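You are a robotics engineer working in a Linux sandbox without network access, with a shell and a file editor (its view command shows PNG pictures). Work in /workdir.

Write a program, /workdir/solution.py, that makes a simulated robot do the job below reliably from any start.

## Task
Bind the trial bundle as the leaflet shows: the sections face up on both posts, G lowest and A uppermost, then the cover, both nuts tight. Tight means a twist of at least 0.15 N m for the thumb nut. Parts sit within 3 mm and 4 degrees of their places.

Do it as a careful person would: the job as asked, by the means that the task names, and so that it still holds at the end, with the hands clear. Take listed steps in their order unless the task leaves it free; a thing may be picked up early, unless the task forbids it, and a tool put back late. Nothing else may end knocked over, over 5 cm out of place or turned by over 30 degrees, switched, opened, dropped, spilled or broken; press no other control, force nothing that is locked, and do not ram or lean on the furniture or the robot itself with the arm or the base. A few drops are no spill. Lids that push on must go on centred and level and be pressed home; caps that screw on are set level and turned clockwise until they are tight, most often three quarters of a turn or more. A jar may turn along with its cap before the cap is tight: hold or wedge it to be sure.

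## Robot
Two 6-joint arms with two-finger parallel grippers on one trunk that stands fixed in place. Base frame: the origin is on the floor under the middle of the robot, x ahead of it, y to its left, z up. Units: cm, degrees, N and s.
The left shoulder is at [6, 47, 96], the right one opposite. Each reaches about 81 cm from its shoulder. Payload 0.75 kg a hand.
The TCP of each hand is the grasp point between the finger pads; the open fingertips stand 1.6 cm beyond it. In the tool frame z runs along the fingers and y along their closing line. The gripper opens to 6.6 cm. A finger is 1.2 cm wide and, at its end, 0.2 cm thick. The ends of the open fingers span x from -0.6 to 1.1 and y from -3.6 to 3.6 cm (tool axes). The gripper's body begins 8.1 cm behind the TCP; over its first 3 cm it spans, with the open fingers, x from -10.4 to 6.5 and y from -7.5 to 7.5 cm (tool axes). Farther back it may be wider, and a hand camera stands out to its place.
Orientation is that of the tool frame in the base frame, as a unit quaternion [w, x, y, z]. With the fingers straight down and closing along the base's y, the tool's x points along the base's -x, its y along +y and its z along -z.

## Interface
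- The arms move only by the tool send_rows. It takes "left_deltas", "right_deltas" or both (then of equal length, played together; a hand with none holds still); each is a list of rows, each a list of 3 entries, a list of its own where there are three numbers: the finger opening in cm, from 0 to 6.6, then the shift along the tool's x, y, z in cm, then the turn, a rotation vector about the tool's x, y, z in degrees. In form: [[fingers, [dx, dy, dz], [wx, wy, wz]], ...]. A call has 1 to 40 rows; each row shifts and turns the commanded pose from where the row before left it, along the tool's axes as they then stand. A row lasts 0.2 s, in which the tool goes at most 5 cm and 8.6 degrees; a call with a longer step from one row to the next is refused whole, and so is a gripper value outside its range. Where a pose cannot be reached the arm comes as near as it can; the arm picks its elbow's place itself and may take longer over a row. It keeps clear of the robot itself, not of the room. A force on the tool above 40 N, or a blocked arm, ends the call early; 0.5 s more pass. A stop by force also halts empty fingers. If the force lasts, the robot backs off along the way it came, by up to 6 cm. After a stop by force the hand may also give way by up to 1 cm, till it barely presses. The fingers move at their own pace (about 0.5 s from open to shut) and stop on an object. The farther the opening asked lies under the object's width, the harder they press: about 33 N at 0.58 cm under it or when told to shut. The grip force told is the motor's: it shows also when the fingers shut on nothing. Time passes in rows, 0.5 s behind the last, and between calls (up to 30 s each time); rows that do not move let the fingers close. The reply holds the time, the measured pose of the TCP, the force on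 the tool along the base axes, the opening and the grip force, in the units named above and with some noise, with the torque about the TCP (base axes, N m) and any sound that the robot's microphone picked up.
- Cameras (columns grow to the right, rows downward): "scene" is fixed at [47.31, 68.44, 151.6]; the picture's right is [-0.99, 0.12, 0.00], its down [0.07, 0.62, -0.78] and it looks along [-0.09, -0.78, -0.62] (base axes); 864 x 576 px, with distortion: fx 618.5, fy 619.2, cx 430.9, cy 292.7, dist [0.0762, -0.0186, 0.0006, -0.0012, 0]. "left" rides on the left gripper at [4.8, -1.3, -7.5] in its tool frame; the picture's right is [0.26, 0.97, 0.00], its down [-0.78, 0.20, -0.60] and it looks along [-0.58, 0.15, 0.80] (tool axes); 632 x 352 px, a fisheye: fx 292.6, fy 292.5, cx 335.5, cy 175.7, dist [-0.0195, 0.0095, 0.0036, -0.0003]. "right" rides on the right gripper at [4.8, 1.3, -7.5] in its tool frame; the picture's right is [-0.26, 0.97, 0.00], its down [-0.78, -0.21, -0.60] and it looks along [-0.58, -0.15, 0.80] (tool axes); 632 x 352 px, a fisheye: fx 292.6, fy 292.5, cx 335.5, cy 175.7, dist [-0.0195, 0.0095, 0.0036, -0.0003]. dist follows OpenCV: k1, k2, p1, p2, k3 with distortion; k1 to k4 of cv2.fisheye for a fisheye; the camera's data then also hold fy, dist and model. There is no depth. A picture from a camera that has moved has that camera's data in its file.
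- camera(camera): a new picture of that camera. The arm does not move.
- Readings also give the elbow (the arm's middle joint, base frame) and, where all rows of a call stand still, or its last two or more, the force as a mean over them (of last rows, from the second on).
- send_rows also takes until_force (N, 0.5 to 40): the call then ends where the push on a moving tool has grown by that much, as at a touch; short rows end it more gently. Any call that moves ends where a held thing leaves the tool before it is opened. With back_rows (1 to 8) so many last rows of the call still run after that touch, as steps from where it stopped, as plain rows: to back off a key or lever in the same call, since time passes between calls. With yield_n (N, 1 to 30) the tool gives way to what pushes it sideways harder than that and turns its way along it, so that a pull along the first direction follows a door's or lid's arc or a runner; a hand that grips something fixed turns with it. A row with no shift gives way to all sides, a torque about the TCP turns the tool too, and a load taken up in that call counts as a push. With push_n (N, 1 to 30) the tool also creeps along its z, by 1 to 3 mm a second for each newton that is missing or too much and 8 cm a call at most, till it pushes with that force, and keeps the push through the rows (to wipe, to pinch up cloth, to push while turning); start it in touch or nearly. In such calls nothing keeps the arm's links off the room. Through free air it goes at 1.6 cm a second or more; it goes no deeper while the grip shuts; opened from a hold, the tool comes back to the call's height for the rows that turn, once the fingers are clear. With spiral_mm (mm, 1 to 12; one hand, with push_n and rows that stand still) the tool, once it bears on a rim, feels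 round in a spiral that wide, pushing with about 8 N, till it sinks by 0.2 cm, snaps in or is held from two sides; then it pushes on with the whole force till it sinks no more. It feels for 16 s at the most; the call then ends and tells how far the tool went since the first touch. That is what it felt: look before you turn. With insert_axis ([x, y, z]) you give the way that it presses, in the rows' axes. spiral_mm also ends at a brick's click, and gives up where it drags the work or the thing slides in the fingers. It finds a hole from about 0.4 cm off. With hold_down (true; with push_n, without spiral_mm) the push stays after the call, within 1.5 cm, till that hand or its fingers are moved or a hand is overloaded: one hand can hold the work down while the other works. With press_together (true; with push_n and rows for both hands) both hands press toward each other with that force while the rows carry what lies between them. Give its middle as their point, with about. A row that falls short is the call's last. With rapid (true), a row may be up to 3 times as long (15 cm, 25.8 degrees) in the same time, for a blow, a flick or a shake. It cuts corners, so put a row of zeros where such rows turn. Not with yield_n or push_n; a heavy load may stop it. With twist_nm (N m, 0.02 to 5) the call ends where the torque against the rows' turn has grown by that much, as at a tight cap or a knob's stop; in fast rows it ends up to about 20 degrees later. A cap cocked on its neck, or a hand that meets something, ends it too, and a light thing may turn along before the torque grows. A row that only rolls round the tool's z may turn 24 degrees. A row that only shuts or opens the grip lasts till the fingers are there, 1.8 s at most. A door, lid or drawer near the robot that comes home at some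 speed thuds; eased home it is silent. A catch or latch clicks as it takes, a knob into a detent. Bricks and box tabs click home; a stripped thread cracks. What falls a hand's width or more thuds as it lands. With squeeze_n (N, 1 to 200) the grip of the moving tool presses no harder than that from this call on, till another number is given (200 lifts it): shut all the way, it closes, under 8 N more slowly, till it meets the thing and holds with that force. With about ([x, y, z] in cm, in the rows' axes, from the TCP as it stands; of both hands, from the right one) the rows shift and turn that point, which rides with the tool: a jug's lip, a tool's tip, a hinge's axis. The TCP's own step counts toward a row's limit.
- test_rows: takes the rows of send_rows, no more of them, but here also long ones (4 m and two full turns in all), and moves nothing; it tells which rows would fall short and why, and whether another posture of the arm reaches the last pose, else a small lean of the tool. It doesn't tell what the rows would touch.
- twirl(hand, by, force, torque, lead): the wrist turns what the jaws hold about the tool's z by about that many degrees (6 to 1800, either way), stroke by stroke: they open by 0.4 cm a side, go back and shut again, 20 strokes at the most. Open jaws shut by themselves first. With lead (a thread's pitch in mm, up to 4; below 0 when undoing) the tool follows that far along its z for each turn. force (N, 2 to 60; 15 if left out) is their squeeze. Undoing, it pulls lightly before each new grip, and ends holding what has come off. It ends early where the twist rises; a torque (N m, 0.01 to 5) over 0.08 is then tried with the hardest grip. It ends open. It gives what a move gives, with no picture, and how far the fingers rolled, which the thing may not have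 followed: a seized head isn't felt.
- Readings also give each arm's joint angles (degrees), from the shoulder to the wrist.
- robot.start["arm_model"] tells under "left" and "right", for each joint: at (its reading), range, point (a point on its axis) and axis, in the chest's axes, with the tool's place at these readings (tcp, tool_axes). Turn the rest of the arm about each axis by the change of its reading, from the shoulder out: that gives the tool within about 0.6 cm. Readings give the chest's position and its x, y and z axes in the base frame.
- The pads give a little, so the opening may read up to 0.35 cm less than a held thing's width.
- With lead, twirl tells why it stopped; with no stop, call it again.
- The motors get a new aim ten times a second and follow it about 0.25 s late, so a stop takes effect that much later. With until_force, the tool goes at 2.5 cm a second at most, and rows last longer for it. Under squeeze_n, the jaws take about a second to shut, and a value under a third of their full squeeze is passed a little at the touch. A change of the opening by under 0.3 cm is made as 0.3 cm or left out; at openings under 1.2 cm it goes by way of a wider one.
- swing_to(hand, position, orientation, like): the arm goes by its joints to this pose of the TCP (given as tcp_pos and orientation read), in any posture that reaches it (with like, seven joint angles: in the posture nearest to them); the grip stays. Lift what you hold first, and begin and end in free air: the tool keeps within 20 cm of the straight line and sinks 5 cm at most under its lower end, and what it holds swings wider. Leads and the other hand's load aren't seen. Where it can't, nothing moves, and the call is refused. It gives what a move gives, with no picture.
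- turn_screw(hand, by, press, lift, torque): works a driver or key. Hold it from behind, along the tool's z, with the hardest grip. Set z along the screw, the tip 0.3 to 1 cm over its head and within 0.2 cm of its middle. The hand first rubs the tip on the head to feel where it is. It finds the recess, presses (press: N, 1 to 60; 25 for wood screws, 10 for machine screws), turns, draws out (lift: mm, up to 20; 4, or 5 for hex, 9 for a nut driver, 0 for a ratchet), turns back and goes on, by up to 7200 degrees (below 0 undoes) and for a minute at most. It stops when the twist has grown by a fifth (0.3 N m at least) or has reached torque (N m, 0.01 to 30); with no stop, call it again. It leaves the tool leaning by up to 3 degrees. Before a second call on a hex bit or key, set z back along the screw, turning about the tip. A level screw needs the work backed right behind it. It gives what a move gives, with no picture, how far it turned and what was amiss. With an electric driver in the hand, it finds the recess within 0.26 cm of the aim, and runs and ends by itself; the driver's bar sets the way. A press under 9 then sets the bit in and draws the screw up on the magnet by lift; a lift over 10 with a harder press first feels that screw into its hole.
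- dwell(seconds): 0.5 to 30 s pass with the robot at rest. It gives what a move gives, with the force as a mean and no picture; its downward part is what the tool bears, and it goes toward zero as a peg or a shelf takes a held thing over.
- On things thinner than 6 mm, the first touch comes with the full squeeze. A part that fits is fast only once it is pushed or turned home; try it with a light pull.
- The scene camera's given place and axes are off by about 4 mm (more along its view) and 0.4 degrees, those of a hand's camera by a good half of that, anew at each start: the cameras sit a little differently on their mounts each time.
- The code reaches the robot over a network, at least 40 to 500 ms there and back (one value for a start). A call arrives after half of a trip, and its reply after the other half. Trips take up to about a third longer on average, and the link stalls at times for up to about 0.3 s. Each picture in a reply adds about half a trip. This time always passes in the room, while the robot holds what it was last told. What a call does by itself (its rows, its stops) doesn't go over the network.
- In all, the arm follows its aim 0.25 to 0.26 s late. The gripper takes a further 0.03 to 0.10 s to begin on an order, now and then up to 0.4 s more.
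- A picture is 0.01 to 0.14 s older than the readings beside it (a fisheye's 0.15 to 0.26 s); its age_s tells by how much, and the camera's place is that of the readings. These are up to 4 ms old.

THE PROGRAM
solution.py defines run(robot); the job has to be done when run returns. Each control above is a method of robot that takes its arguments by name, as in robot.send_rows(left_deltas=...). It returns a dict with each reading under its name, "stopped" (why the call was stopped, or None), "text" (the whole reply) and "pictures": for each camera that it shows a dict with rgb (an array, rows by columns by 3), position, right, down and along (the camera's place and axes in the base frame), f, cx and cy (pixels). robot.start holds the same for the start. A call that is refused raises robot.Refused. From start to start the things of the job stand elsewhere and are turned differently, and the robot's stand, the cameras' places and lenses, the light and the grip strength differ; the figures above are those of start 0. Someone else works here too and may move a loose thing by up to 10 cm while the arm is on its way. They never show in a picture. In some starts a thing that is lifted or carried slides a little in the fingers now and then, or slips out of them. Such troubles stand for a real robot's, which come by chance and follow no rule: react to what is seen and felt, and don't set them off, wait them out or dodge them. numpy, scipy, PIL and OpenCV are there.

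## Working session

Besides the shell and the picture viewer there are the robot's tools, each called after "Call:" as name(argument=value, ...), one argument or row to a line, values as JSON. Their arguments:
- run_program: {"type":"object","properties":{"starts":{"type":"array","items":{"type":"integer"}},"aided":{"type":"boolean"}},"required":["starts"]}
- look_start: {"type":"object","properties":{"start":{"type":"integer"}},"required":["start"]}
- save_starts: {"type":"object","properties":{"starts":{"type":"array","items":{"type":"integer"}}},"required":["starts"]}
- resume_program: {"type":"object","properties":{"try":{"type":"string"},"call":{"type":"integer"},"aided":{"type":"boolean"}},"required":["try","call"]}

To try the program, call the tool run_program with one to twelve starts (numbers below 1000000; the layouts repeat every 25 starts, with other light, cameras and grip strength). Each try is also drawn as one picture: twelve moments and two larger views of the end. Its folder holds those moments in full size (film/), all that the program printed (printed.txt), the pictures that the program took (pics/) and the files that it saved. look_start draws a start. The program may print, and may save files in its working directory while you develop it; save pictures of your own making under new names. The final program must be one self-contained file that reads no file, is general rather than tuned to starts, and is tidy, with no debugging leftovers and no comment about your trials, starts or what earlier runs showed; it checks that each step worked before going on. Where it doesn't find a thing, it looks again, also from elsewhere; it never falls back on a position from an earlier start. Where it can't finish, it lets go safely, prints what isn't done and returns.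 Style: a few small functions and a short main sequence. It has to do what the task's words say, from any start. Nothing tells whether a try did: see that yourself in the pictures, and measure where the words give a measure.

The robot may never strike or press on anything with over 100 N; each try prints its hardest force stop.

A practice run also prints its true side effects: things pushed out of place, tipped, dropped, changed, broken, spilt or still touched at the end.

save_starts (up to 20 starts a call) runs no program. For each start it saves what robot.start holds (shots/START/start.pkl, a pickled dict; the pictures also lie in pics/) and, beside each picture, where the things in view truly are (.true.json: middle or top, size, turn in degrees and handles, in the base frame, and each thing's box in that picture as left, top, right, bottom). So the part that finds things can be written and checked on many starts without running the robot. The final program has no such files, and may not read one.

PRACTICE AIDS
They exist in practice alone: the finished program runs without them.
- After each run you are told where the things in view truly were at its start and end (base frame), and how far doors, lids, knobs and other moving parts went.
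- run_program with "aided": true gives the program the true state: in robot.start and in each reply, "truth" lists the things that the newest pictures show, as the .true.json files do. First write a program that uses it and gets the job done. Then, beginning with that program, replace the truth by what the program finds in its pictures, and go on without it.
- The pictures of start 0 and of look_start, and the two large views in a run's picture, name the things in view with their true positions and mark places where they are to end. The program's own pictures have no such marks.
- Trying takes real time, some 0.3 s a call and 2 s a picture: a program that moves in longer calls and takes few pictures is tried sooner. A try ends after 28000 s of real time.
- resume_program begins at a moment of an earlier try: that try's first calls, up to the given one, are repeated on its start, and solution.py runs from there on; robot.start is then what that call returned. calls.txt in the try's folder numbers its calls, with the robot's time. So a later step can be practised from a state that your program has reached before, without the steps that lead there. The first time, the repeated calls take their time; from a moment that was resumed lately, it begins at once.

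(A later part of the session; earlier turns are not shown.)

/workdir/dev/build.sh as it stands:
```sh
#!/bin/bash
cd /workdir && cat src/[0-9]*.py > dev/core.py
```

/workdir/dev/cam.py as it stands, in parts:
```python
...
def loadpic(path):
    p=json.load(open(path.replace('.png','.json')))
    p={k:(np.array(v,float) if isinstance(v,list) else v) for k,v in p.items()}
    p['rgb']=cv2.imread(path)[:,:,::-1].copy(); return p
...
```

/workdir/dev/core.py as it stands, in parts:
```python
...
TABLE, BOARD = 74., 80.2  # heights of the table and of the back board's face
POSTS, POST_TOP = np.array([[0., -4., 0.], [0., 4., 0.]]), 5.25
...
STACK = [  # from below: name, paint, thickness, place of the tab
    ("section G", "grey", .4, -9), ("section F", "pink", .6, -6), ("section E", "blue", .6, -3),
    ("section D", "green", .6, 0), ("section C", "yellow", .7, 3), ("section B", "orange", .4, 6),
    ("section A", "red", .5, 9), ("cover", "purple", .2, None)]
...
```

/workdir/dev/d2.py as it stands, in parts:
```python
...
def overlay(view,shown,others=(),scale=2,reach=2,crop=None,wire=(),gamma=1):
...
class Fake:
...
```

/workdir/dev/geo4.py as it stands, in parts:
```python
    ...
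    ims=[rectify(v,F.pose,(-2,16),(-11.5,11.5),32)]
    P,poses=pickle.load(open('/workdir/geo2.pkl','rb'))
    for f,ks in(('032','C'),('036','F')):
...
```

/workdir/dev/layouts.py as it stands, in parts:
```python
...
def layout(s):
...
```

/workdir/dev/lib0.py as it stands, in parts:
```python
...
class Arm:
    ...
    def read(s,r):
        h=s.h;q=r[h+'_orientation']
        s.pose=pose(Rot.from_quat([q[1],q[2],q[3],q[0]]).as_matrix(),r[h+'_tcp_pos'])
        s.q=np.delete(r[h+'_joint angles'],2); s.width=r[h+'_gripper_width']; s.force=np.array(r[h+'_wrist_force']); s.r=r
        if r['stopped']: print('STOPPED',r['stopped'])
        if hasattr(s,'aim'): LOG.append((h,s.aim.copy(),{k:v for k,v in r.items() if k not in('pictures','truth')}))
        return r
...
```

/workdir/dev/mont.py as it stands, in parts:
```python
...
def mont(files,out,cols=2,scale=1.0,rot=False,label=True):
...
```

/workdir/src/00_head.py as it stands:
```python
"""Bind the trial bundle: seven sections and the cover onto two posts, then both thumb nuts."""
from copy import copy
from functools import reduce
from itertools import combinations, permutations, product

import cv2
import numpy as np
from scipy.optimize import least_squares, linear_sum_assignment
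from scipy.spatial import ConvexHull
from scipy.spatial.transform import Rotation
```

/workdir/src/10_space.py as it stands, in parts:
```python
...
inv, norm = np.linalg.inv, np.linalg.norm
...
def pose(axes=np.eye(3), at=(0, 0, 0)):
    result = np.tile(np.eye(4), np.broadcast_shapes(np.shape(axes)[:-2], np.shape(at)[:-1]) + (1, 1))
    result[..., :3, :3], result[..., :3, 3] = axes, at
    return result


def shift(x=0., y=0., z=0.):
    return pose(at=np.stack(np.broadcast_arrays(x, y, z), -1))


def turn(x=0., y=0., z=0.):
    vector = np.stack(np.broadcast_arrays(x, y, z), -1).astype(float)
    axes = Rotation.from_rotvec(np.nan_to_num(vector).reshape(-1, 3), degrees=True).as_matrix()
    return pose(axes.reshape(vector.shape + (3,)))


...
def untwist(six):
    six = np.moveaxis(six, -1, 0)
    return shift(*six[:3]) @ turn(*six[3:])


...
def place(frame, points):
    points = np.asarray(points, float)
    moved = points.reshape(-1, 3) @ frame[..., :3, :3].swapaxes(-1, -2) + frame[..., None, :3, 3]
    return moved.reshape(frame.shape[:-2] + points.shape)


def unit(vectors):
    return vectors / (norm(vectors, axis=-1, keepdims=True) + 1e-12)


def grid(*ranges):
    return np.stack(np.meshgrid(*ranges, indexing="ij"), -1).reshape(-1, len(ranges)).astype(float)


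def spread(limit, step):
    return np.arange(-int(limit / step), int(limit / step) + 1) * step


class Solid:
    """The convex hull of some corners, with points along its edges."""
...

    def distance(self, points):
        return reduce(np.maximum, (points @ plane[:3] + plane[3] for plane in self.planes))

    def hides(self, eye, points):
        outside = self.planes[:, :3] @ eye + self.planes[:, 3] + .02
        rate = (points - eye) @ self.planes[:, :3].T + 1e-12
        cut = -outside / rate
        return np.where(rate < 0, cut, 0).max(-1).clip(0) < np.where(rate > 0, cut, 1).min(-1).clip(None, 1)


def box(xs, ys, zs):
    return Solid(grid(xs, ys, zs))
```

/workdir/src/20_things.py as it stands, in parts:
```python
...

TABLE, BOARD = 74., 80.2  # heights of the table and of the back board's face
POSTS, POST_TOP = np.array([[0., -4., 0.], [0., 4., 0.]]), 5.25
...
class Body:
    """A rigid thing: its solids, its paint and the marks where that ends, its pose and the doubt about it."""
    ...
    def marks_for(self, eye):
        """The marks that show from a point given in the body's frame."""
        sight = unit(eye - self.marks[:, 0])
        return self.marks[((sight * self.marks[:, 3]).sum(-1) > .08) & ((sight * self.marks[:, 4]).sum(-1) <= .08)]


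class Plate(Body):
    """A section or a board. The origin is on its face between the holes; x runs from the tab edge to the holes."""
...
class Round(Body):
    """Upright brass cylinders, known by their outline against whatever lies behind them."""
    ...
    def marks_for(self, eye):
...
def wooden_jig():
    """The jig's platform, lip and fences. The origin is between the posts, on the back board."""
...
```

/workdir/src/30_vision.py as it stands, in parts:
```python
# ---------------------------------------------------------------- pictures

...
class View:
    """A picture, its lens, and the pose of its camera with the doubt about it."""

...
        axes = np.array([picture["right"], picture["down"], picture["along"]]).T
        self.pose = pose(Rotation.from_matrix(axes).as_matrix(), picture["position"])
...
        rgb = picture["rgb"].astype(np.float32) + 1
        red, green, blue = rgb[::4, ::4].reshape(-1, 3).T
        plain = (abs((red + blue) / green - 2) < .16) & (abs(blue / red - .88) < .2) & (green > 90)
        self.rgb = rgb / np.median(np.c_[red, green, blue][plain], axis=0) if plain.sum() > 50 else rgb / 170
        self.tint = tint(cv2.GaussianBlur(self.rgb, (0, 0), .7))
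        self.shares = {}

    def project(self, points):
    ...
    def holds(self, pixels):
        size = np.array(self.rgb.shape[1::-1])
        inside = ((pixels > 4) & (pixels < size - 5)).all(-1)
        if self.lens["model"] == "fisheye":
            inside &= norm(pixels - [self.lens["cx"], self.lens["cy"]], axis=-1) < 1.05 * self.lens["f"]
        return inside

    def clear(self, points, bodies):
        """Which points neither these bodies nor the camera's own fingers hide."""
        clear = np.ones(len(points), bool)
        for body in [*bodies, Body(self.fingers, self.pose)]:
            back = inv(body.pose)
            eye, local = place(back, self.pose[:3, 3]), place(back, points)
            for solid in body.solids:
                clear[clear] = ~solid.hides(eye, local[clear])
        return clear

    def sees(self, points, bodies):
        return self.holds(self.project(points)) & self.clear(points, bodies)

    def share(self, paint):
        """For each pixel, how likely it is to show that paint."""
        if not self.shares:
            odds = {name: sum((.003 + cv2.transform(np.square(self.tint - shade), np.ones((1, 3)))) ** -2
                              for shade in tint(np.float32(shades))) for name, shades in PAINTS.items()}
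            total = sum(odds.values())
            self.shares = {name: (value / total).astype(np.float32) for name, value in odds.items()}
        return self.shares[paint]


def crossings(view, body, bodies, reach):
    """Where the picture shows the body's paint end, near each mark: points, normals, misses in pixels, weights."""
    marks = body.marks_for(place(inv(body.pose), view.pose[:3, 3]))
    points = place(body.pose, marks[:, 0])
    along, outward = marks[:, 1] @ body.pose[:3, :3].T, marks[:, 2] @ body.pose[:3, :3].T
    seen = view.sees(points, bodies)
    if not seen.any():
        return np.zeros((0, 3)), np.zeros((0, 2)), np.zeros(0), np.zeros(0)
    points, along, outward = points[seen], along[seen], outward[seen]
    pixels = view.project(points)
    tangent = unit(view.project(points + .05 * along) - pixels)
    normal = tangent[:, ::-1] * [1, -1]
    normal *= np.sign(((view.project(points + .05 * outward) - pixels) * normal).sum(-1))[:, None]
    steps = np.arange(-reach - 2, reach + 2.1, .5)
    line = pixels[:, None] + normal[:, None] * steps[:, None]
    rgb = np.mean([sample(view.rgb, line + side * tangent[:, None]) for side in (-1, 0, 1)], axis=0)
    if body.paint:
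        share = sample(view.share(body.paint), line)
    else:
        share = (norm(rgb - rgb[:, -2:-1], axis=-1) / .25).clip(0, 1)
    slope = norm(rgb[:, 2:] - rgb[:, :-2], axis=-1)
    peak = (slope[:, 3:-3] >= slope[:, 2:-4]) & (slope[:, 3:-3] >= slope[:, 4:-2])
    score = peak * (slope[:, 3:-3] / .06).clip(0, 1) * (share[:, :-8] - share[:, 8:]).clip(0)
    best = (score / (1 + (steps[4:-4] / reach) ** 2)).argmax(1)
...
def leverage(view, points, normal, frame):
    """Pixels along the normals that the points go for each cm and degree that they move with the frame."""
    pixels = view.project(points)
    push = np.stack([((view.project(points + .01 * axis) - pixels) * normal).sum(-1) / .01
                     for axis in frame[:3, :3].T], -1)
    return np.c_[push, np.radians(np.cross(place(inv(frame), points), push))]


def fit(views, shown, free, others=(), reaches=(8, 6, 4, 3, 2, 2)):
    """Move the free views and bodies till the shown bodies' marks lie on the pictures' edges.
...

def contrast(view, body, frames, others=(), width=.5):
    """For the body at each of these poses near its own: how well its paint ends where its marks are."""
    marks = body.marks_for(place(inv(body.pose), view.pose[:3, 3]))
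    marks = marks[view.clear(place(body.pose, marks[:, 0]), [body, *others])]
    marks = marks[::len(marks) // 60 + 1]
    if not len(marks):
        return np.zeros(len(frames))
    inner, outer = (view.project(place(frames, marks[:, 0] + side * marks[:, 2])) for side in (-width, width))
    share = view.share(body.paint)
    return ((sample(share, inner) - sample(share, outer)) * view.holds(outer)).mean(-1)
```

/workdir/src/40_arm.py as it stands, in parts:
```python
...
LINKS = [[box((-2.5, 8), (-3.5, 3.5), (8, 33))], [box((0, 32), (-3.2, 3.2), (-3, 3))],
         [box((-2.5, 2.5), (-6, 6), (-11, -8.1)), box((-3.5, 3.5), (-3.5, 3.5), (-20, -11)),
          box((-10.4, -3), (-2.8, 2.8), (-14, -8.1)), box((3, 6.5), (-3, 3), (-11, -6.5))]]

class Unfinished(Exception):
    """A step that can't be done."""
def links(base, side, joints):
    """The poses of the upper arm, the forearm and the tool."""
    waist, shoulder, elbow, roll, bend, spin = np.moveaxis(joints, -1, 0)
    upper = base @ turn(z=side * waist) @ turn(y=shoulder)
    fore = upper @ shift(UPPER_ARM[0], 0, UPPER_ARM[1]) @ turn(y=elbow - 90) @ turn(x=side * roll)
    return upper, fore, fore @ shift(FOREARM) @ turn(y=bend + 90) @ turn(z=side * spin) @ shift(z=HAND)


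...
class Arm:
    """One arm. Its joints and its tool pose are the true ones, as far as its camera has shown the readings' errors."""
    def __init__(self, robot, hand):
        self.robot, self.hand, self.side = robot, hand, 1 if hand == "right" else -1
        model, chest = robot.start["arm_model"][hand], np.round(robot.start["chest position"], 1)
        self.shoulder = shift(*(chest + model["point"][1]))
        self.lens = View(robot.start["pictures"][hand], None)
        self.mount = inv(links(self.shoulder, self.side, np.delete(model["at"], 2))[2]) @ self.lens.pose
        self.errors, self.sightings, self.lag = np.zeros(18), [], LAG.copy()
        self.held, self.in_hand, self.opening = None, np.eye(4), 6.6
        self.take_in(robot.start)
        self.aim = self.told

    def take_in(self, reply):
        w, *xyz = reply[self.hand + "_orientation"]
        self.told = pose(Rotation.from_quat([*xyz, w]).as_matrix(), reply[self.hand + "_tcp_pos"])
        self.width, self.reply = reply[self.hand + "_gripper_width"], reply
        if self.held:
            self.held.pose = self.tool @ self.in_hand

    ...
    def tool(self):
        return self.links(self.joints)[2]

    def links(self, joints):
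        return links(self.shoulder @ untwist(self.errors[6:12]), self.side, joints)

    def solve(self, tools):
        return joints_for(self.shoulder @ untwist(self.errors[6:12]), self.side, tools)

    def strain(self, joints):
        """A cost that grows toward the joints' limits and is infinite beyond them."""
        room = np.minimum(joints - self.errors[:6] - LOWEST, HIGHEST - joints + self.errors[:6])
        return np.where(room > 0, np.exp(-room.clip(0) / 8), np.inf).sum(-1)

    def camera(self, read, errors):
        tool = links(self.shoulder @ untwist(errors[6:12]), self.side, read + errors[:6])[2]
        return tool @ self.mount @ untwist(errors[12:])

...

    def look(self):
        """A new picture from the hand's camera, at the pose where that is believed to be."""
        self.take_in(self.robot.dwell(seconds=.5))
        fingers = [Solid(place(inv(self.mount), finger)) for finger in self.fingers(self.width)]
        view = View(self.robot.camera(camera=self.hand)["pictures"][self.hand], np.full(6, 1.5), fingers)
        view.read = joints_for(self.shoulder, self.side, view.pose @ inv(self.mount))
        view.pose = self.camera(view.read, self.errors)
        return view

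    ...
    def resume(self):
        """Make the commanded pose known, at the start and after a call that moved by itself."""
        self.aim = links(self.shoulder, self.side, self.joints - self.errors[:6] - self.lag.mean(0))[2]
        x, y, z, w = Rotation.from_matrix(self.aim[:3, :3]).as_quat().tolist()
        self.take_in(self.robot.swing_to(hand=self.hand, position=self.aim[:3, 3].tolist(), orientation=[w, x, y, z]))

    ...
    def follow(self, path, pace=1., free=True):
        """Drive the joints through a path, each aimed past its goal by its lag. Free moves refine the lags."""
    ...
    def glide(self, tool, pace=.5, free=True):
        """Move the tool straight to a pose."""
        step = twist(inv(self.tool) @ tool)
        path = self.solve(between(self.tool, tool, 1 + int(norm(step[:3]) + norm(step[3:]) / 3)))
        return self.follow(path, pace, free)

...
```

View /workdir/view/a.png

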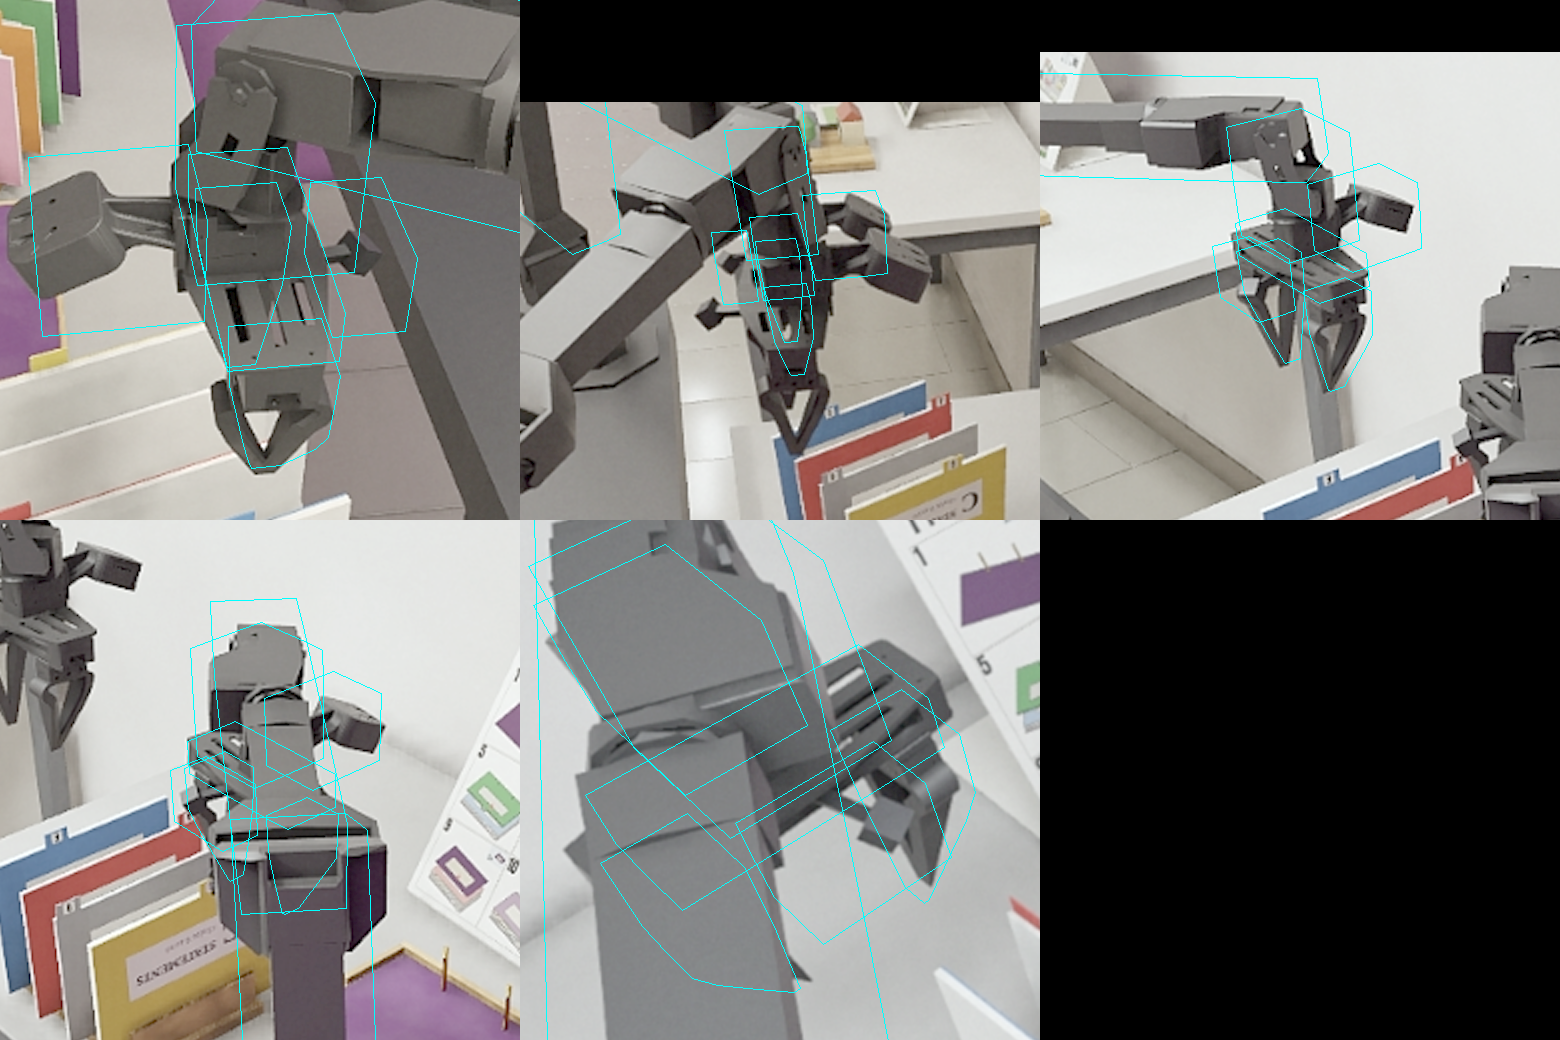

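```bash
cd /workdir; python - <<'E'
def sub(f,a,b,n=1):
    s=open(f).read(); assert a in s,(f,a); open(f,'w').write(s.replace(a,b) if n==0 else s.replace(a,b,n))
f='src/40_arm.py'
sub(f,'''[box((-2.5, 2.5), (-6, 6), (-11, -8.1)), box((-3.5, 3.5), (-3.5, 3.5), (-20, -11)),
          box((-10.4, -3), (-2.8, 2.8), (-14, -8.1)), box((3, 6.5), (-3, 3), (-11, -6.5))]]''','''[box((-2.6, 2.6), (-7.5, 7.5), (-12, -8.1)), box((-3.3, 3.3), (-3.3, 3.3), (-21, -12)),
          box((-11, -3), (-2.6, 2.6), (-15, -8.5)), box((2.6, 6.5), (-2.6, 2.6), (-10, -6.5))]]''')
sub(f,'''        self.lens = View(robot.start["pictures"][hand], None)
        self.mount = inv(links(self.shoulder, self.side, np.delete(model["at"], 2))[2]) @ self.lens.pose
''','')
sub(f,'''        self.aim = self.told
''','''        self.aim, self.mount = self.told, inv(self.told) @ View(robot.start["pictures"][hand]).pose
''')
sub(f,'''    def look(self):
        """A new picture from the hand's camera, at the pose where that is believed to be."""
        self.take_in(self.robot.dwell(seconds=.5))
        fingers = [Solid(place(inv(self.mount), finger)) for finger in self.fingers(self.width)]
        view = View(self.robot.camera(camera=self.hand)["pictures"][self.hand], np.full(6, 1.5), fingers)
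''','''    def view(self, reply):
        return View(reply["pictures"][self.hand], [Solid(place(inv(self.mount), f)) for f in self.fingers(self.width)])

    def look(self):
        """A new picture from the hand's camera, at the pose where that is believed to be."""
        self.take_in(self.robot.dwell(seconds=.5))
        view = self.view(self.robot.camera(camera=self.hand))
''')
f='src/10_space.py'
sub(f,'''    def distance(self, points):
        return reduce(np.maximum, (points @ plane[:3] + plane[3] for plane in self.planes))

''','')
sub('src/00_head.py','from functools import reduce\n','')
sub('src/00_head.py','from scipy.spatial import ConvexHull\n','from scipy.sparse.csgraph import dijkstra\nfrom scipy.spatial import ConvexHull\n')
f='src/30_vision.py'
sub(f,'def __init__(self, picture, doubt, fingers=()):','def __init__(self, picture, fingers=()):')
sub(f,'self.told, self.doubt, self.lens, self.fingers = self.pose, doubt, picture, fingers','self.doubt, self.lens, self.fingers = np.repeat([1.5, 3], 3), picture, fingers')
s=open(f).read()
a=s.index('    def clear(self'); b=s.index('    def share(self')
s=s[:a]+'''    def clear(self, points, bodies):
        """Which points these bodies don't hide."""
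        clear = np.ones(len(points), bool)
        for body in bodies:
            back = inv(body.pose)
            eye, local = place(back, self.pose[:3, 3]), place(back, points)
            for solid in body.solids:
                clear[clear] = ~solid.hides(eye, local[clear])
        return clear

    def marks(self, body, bodies):
        """The body's marks in sight: their points, their pixels and the way out of the paint in the picture."""
        marks = body.marks_for(place(inv(body.pose), self.pose[:3, 3]))
        points = place(body.pose, marks[:, 0])
        marks = marks[self.holds(self.project(points)) & self.clear(points, [*bodies, Body(self.fingers, self.pose)])]
        pixels, along, outward = (self.project(place(body.pose, marks[:, 0] + step))
                                  for step in (0, .05 * marks[:, 1], .05 * marks[:, 2]))
        normal = unit(along - pixels)[:, ::-1] * [1, -1]
        return place(body.pose, marks[:, 0]), pixels, normal * np.sign(((outward - pixels) * normal).sum(-1))[:, None]

'''+s[b:]
a=s.index('    marks = body.marks_for(place(inv(body.pose), view.pose[:3, 3]))\n    points'); b=s.index('    steps = np.arange(-reach')
s=s[:a]+'''    points, pixels, normal = view.marks(body, bodies)
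    if not len(points):
        return points, normal, np.zeros(0), np.zeros(0)
'''+s[b:]
s=s.replace('side * tangent[:, None])','side * normal[:, None, ::-1] * [1, -1])')
s+='''def about(frame, *ranges):
    """Motions in the room: each combination of these shifts (x, y, z) and turns (x, y, z) in the frame's axes."""
    return frame @ untwist(grid(*ranges)) @ inv(frame)


def search(view, bodies, motions, others=(), width=.5):
    """The motion after which the bodies match the picture best, and how well they then do."""
    score = np.mean([contrast(view, body, motions @ body.pose, [*bodies, *others], width)
                     for body in bodies if body.paint], axis=0)
    return motions[score.argmax()], score.max()


'''
s=s.replace('[body, *others])]\n    marks = marks[::','others)]\n    marks = marks[::')
open(f,'w').write(s)
E
cat > src/50_room.py <<'E'
# ---------------------------------------------------------------- the room and the ways through it

UPRIGHT = pose(np.array([-Z, -X, Y]).T)  # a plate standing on its hole edge and facing along y


class Sorter(Body):
    """Four slots in a row along y, which is also the way that the plates face."""

    def __init__(self, frame, plates):
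        super().__init__([box((-8, 8), (-10, 10), (0, 5))], frame)
        self.slots = dict(zip(plates, (np.arange(4) - 1.5) * 5.5))
        self.move(np.eye(4))

    def move(self, motion):
        self.pose = motion @ self.pose
        for plate, y in self.slots.items():
            plate.pose = self.pose @ shift(0, y + plate.thickness / 2, 1.4 + plate.back) @ UPRIGHT

    def hull(self):
        ys = list(self.slots.values())
        return Body(self.solids + [box((-11, 11), (min(ys) - .7, max(ys) + .7), (0, 17.7))] if ys else self.solids, self.pose)


class Room:
    """What is known of the things, and the two arms among them."""

    def __init__(self, robot):
        self.robot, self.left, self.right = robot, Arm(robot, "left"), Arm(robot, "right")
        self.jig, self.posts = wooden_jig(), Round(POSTS, .25, 0, POST_TOP - .17)
        self.plates, self.stack = [Plate(*entry) for entry in STACK], [Plate("back board", "purple", .2, None, False)]
        self.sorters, self.nuts = [], []
        self.table = Body([box((10, 120), (-120, 120), (0, TABLE))])
        self.stand = Body([box((-40, 18), (-90, 90), (0, 83.3))])
        self.unseen = [Body([box((20, 120), (-120, 120), (0, 92))])]

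    def put_jig(self, frame):
        self.jig.pose = self.posts.pose = self.stack[0].pose = frame

    @property
    def height(self):
        return sum(plate.thickness for plate in self.stack[1:])

    def other(self, arm):
        return self.left if arm is self.right else self.right

    def surroundings(self, arm):
        """What an arm keeps clear of even while it works: the furniture, the leaflet behind the jig, the other arm."""
        leaflet = Solid(np.r_[grid((4.5, 36), (-32, 32), [-6]), grid((17, 36), (-32, 32), [21])])
        other = self.other(arm)
        return [self.table, self.stand, Body([leaflet], self.jig.pose), *other.bodies(), *filter(None, [other.held])]

    def obstacles(self, arm):
        jig = Body([box((-15.2, 2.5), (-11.8, 11.8), (-6, self.height + 1)), box((-1.2, 1.2), (-5.2, 5.2), (0, POST_TOP))],
                   self.jig.pose)
        return [*self.surroundings(arm), jig, *(sorter.hull() for sorter in self.sorters), *self.nuts, *self.unseen]

    def screens(self, arm=None):
        """All that may hide something from that arm's camera."""
        bodies = [self.jig, *self.stack[-1:], *self.sorters, *(plate for sorter in self.sorters for plate in sorter.slots)]
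        for each in self.left, self.right:
            bodies += [*filter(None, [each.held]), *(each.bodies() if each is not arm else [])]
        return bodies


def gaps(arm, joints, obstacles, width=None):
    """For each posture, how far the arm and its load stay from each obstacle."""
    hand = [solid.points for solid in LINKS[2] + [Solid(finger) for finger in arm.fingers(width or arm.width)]]
    load = [place(arm.in_hand, solid.points) for solid in arm.held.solids] if arm.held else []
    parts = LINKS[0][0].points, LINKS[1][0].points, np.concatenate(hand + load)
    points = np.concatenate([place(*pair) for pair in zip(arm.links(np.reshape(joints, (-1, 6))), parts)], axis=1)
    return distances(points, obstacles)


def distances(points, obstacles):
    """From each set of points to each obstacle."""
    flat = np.r_[points.reshape(-1, 3).T, np.ones((1, points[..., 0].size))].astype(np.float32)
    return np.stack([np.min([(np.float32(solid.planes @ inv(body.pose)) @ flat).max(0).reshape(points.shape[:-1]).min(-1)
                             for solid in body.solids], axis=0) for body in obstacles], -1)


def route(arm, goal, obstacles, margin=3.):
    """A short path of joints to the goal, searched among random postures. Only near its ends may the margin shrink."""
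    ends, random = np.array([arm.joints, goal]), np.random.default_rng(0)
    at_ends = gaps(arm, ends, obstacles)

    def clear(joints):
        away = abs(joints[:, None] - ends).max(-1)[..., None]
        return (gaps(arm, joints, obstacles) > np.minimum(margin, (at_ends - .3 + .08 * away).min(1))).all(-1)

    def passable(a, b):
        return clear(np.linspace(a, b, 3 + int(abs(b - a).max() / 2.5))).all()

    if passable(*ends):
        return ends[1:]
    nearby = shift(*(random.normal([-3, 0, 8], 6, (120, 1, 3)).T)).reshape(-1, 1, 4, 4) @ arm.links(ends)[2]
    anywhere = ends[0] + random.random((250, 1)) * (goal - ends[0]) + random.normal([0, -12, -5, 0, 0, 0], 20, (250, 6))
    nodes = np.r_[arm.solve(nearby).reshape(-1, 6), anywhere]
    nodes = nodes[np.isfinite(arm.strain(nodes))]
    nodes = np.r_[ends, nodes[clear(nodes)]]
    lengths, checked = 4 + norm((nodes[:, None] - nodes) * [1, 1, 1, .4, .5, .3], axis=-1) ** 1.1, set()
    for _ in range(600):
        before, path = dijkstra(lengths, indices=1, return_predecessors=True)[1], [0]
        while before[path[-1]] >= 0:
            path.append(before[path[-1]])
        if path[-1] != 1:
            break
        for pair in zip(path, path[1:]):
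            if pair not in checked and not passable(*nodes[list(pair)]):
                lengths[pair] = lengths[pair[::-1]] = 0
                break
            checked.add(pair)
        else:
            return nodes[path[1:]]
    raise Unfinished(f"the {arm.hand} arm finds no free way")


def travel(room, arm, goal):
    if not arm.follow(route(arm, goal, room.obstacles(arm)), .7 if arm.held else 1.):
        raise Unfinished(f"the {arm.hand} arm was stopped on its way: {arm.reply['stopped']}")


def park(room, arm):
    travel(room, arm, np.array([0, -35, 95, 0, 100, 0.]))


def viewpoint(room, arm, bodies, reach, shun=(), obstacles=(), margin=4., screens=()):
    """The posture from which the arm's camera tells most about these bodies, away from those to be shunned."""
    random, count = np.random.default_rng(len(shun)), 6000
    centre = np.concatenate([place(body.pose, solid.points) for body in bodies for solid in body.solids]).mean(0)
    along = unit(random.normal(-.8 * Z, 1, (count, 3)))
    right = unit(np.cross(along, random.normal(size=(count, 3))))
    cameras = pose(np.stack([right, np.cross(along, right), along], -1), centre - along * random.uniform(*reach, (count, 1)))
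    cameras = cameras @ turn(x=random.uniform(-16, -4, count))
    joints = arm.solve(cameras @ inv(arm.mount))
    keep = np.flatnonzero(arm.strain(joints) < .9)[:500]
    keep = keep[gaps(arm, joints[keep], [*room.obstacles(arm), *obstacles]).min(-1) > margin][:150]
    if not len(keep):
        raise Unfinished(f"the {arm.hand} camera can't be brought into view")
    view, screens, worth = arm.view(room.robot.start), [*bodies, *screens], []
    for view.pose, posture in zip(cameras[keep], joints[keep]):
        rows = np.concatenate([leverage(view, *view.marks(body, screens)[::2], pose(at=centre)) for body in bodies])
        near = sum(np.exp(-norm(posture - other) / 40) for other in shun)
        worth.append(np.linalg.slogdet(rows.T @ rows + np.eye(6))[1] - 12 * near - 2 * arm.strain(posture)
                     - norm(posture - arm.joints) / 100)
    return joints[keep[np.argmax(worth)]]


E
cat > src/60_survey.py <<'E'
# ---------------------------------------------------------------- finding the things

def matched(met, least=20, share=.5):
    found, sighted = np.sum(list(met.values()), axis=0)
    return found >= max(least, share * sighted)


def find_jig(room):
    """Find the jig in the fixed camera's picture; the arms' cameras are then calibrated on it."""
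    view = View(room.robot.camera(camera="scene")["pictures"]["scene"])
    shown = [room.jig, *room.stack]
    room.put_jig(shift(50, 0, BOARD))
    motions = about(room.jig.pose, spread(22, .8), spread(40, .8), [0], [0], [0], spread(12, 4))
    room.put_jig(search(view, shown, motions, width=.6)[0] @ room.jig.pose)
    whole = Body([], room.jig.pose)
    for body in shown:
        body.doubt = np.array([1, 1, .001, .001, .001, 3])
    met = fit([view], shown, shown, room.screens(), (8, 6, 4, 3, 2))
    room.put_jig(room.jig.pose)
    return matched(met, 60)


def register(room, view, limit):
    """Find a hand camera's true pose from the jig in its picture, up to so many degrees from where it is believed."""
    top = room.stack[-1]
    motions = about(view.pose, [0], [0], [-1, 0, 1], *[spread(limit, .7)] * 2, spread(.8 * limit, 2))
    view.pose = inv(search(view, [room.jig, top], motions)[0]) @ view.pose
    top.doubt = np.array([.05, .05, .02, .2, .2, .3])
    return matched(fit([view], [room.jig, top, room.posts], [view, top], reaches=(12, 12, 8, 8, 6, 6, 4, 3, 2)), 80)


def calibrate(room, arm, views):
    """Learn the errors of an arm's readings from pictures of the jig, taken in unlike postures."""
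    tried = []
    while len(arm.sightings) < views:
        if len(tried) > views + 3:
            raise Unfinished(f"the {arm.hand} camera doesn't find the jig")
        tried.append(viewpoint(room, arm, [room.jig], (24, 42), tried, margin=3 if arm.sightings else 6))
        travel(room, arm, tried[-1])
        view = arm.look()
        if register(room, view, 4 if len(arm.sightings) > 1 else 10):
            arm.calibrate(view)


def spot_sorter(view, centre, plates):
    """The row of four of these plates, somewhere round a point, that matches the picture best."""
    along, across, best = spread(18, 1.5), spread(24, .5), (0,)
    shifts = shift(*grid(along, across).T)
    toward = view.pose[:3, 3] - centre
    for yaw in np.degrees(np.arctan2(-toward[0], toward[1])) + spread(75, 5):
        frame, scores = shift(*centre) @ turn(z=yaw), []
        neighbour = Body([box((-20, 20), (.1, .2), (0, 11))], frame)
        for plate in plates:
            plate.pose = frame @ shift(0, plate.thickness / 2, 1.4 + plate.back) @ UPRIGHT
            scores.append(contrast(view, plate, frame @ shifts @ inv(frame) @ plate.pose, [plate, neighbour], .8, 24))
        scores = np.reshape(scores, (len(plates), len(along), len(across)))
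        rows = np.stack([scores[..., 11 * slot:len(across) - 33 + 11 * slot] for slot in range(4)])
        total = rows.max(1).clip(0).sum(0)
        i, j = np.unravel_index(total.argmax(), total.shape)
        if total[i, j] > best[0]:
            best = total[i, j], frame @ shift(along[i], across[j] + 8.25), rows[..., i, j]
    return Sorter(best[1], [plates[k] for k in linear_sum_assignment(-best[2])[1]]) if best[0] else None


def fit_sorter(view, sorter, limit):
    """Bring a sorter and its plates to where the picture shows them, up to so many cm from where they were."""
    plates = list(sorter.slots)
    for reach, step in (limit, .15 + limit / 14), (.9, .3):
        motions = about(sorter.pose, spread(reach, 2 * step), spread(reach, step), [0], [0], [0], spread(3 * reach, 5 * step))
        sorter.move(search(view, plates, motions, [sorter], step + .1)[0])
    for plate in plates:
        plate.doubt = np.array([.2, .6, .2, 1.5, 1.5, .4])
    return fit([view], plates, plates, [sorter], (10, 8, 6, 4, 3, 2))


def find_sorters(room):
    """Look on either side of the jig till every plate has been found in a sorter."""
    arm, missing, tried = room.right, list(room.plates), []
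    for x, y in (-6, 27), (-6, -27), (-12, 32), (-12, -32), (4, 30), (4, -30), (-6, 42), (-6, -42):
        centre = place(room.jig.pose, [x, y, TABLE - BOARD])
        if not missing or any(norm(sorter.pose[:3, 3] - centre) < 25 for sorter in room.sorters):
            continue
        sorter, reach = Sorter(shift(*centre) @ turn(z=180 * (y > 0)), missing[:4]), (42, 50)
        for attempt in range(2):
            tried.append(viewpoint(room, arm, list(sorter.slots), reach, tried[-1:]))
            travel(room, arm, tried[-1])
            view = arm.look()
            sorter, reach = spot_sorter(view, sorter.pose[:3, 3], missing) or sorter, (32, 42)
            if all(matched({plate: met}, 25) for plate, met in fit_sorter(view, sorter, 2).items()):
                room.sorters.append(sorter)
                missing = [plate for plate in missing if plate not in sorter.slots]
                break
    if missing:
        raise Unfinished("not found: " + ", ".join(plate.name for plate in missing))
    room.unseen = []


def survey(room):
    for arm in room.left, room.right:
        arm.resume()
        arm.glide(shift(z=max(0, 108 - arm.tool[2, 3])) @ arm.tool, 1)
    room.put_jig(shift(50, -15, BOARD))
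    for arm in room.right, room.left:
        park(room, arm)
    if not any(find_jig(room) for _ in range(3)):
        raise Unfinished("the jig is not in sight")
    calibrate(room, room.left, 3)
    park(room, room.left)
    calibrate(room, room.right, 3)
    find_sorters(room)


E
python - <<'E'
def sub(f,a,b,n=1):
    s=open(f).read(); assert a in s,(f,a); open(f,'w').write(s.replace(a,b) if n==0 else s.replace(a,b,n))
f='/workdir/src/30_vision.py'
sub(f,'others=(), width=.5):\n    """For the body','others, width, count=50):\n    """For the body')
sub(f,'len(marks) // 60 + 1','len(marks) // count + 1')
sub('/workdir/src/60_survey.py','    whole = Body([], room.jig.pose)\n','')
E
dev/build.sh
cat > dev/t2.py <<'E'
from d2 import *
from layouts import layout
import time
P,poses=pickle.load(open('/workdir/geo2.pkl','rb')); ims=[]
for s in (2,4,12):
    r=Fake(s); room=Room(r); L=layout(s); room.put_jig(shift(L['jig'][0]+6.2,L['jig'][1],BOARD))
    fs=sorted(glob.glob(f'/workdir/runs/008_start{s}/pics/*right.png'))[6:8]
    for f,y in zip(fs,(27,-27)):
        v=room.right.view({'pictures':{'right':loadpic(f)}}); v.pose=poses[f]; t=time.time()
        so=spot_sorter(v,place(room.jig.pose,[-6,y,TABLE-BOARD]),room.plates); t1=time.time()
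        met=fit_sorter(v,so,2); print(s,round(t1-t,1),round(time.time()-t1,1))
        for p,m in met.items():
            k='V' if p.name=='cover' else p.name[-1]; c=place(p.pose,[p.front,0,-p.thickness/2]); print('  ',k,m,c-[*L['plates'][k][:2],90.2],np.degrees(np.arctan2(-p.pose[0,2],p.pose[1,2])).round(1),L['plates'][k][2])
        ims.append(overlay(v,list(so.slots),[so],crop=(so.pose[:3,3]+[0,0,12],240)))
mont(ims,'/workdir/view/a.png',3)
E
python dev/t2.py
```

```text
2 1.7 0.1
   E [131. 139.] [ 0.08  0.06 -0.  ] -163.8 -164.0
   A [142. 148.] [0.06 0.1  0.  ] -163.4 -164.0
   G [184. 192.] [ 0.08  0.05 -0.02] -163.8 -164.0
   C [202. 211.] [ 0.11  0.07 -0.04] -163.7 -164.0
2 1.6 0.1
   V [ 98. 102.] [ 0.11 -0.1   0.56] -10.9 -11.0
   D [114. 159.] [ 0.07 -0.1   0.02] -10.8 -11.0
   B [177. 195.] [ 0.06 -0.13 -0.07] -10.9 -11.0
   F [211. 212.] [ 0.   -0.12  0.02] -11.0 -11.0
4 1.6 0.1
   E [109. 113.] [-0.01  0.06  0.04] -145.2 -145.0
   A [192. 200.] [-0.02  0.1  -0.02] -145.1 -145.0
   G [168. 209.] [-0.12 -0.12  0.01] -145.3 -145.0
   C [193. 210.] [-0.03 -0.04 -0.02] -144.9 -145.0
4 1.6 0.1
   V [107. 123.] [0.16 0.21 0.48] -35.9 -35.0
   D [195. 201.] [ 0.05  0.02 -0.16] -35.5 -35.0
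   B [201. 210.] [ 0.02 -0.03 -0.12] -35.5 -35.0
   F [204. 210.] [-0.   -0.08 -0.04] -35.3 -35.0
12 1.7 0.1
   E [ 88. 133.] [-0.03 -0.83 -0.1 ] -178.2 -180.0
   A [ 99. 138.] [-0.06 -0.52 -0.06] -177.9 -180.0
   G [117. 150.] [-0.05 -0.27 -0.05] -178.4 -180.0
   C [139. 176.] [-0.05 -0.06  0.06] -179.0 -180.0
12 1.6 0.1
   V [123. 134.] [-0.   -0.2   0.76] 24.1 25.0
   D [126. 130.] [-0.04 -0.1   0.14] 24.5 25.0
   B [132. 178.] [-0.07 -0.    0.03] 24.4 25.0
   F [205. 208.] [-0.13  0.07  0.07] 24.4 25.0
```

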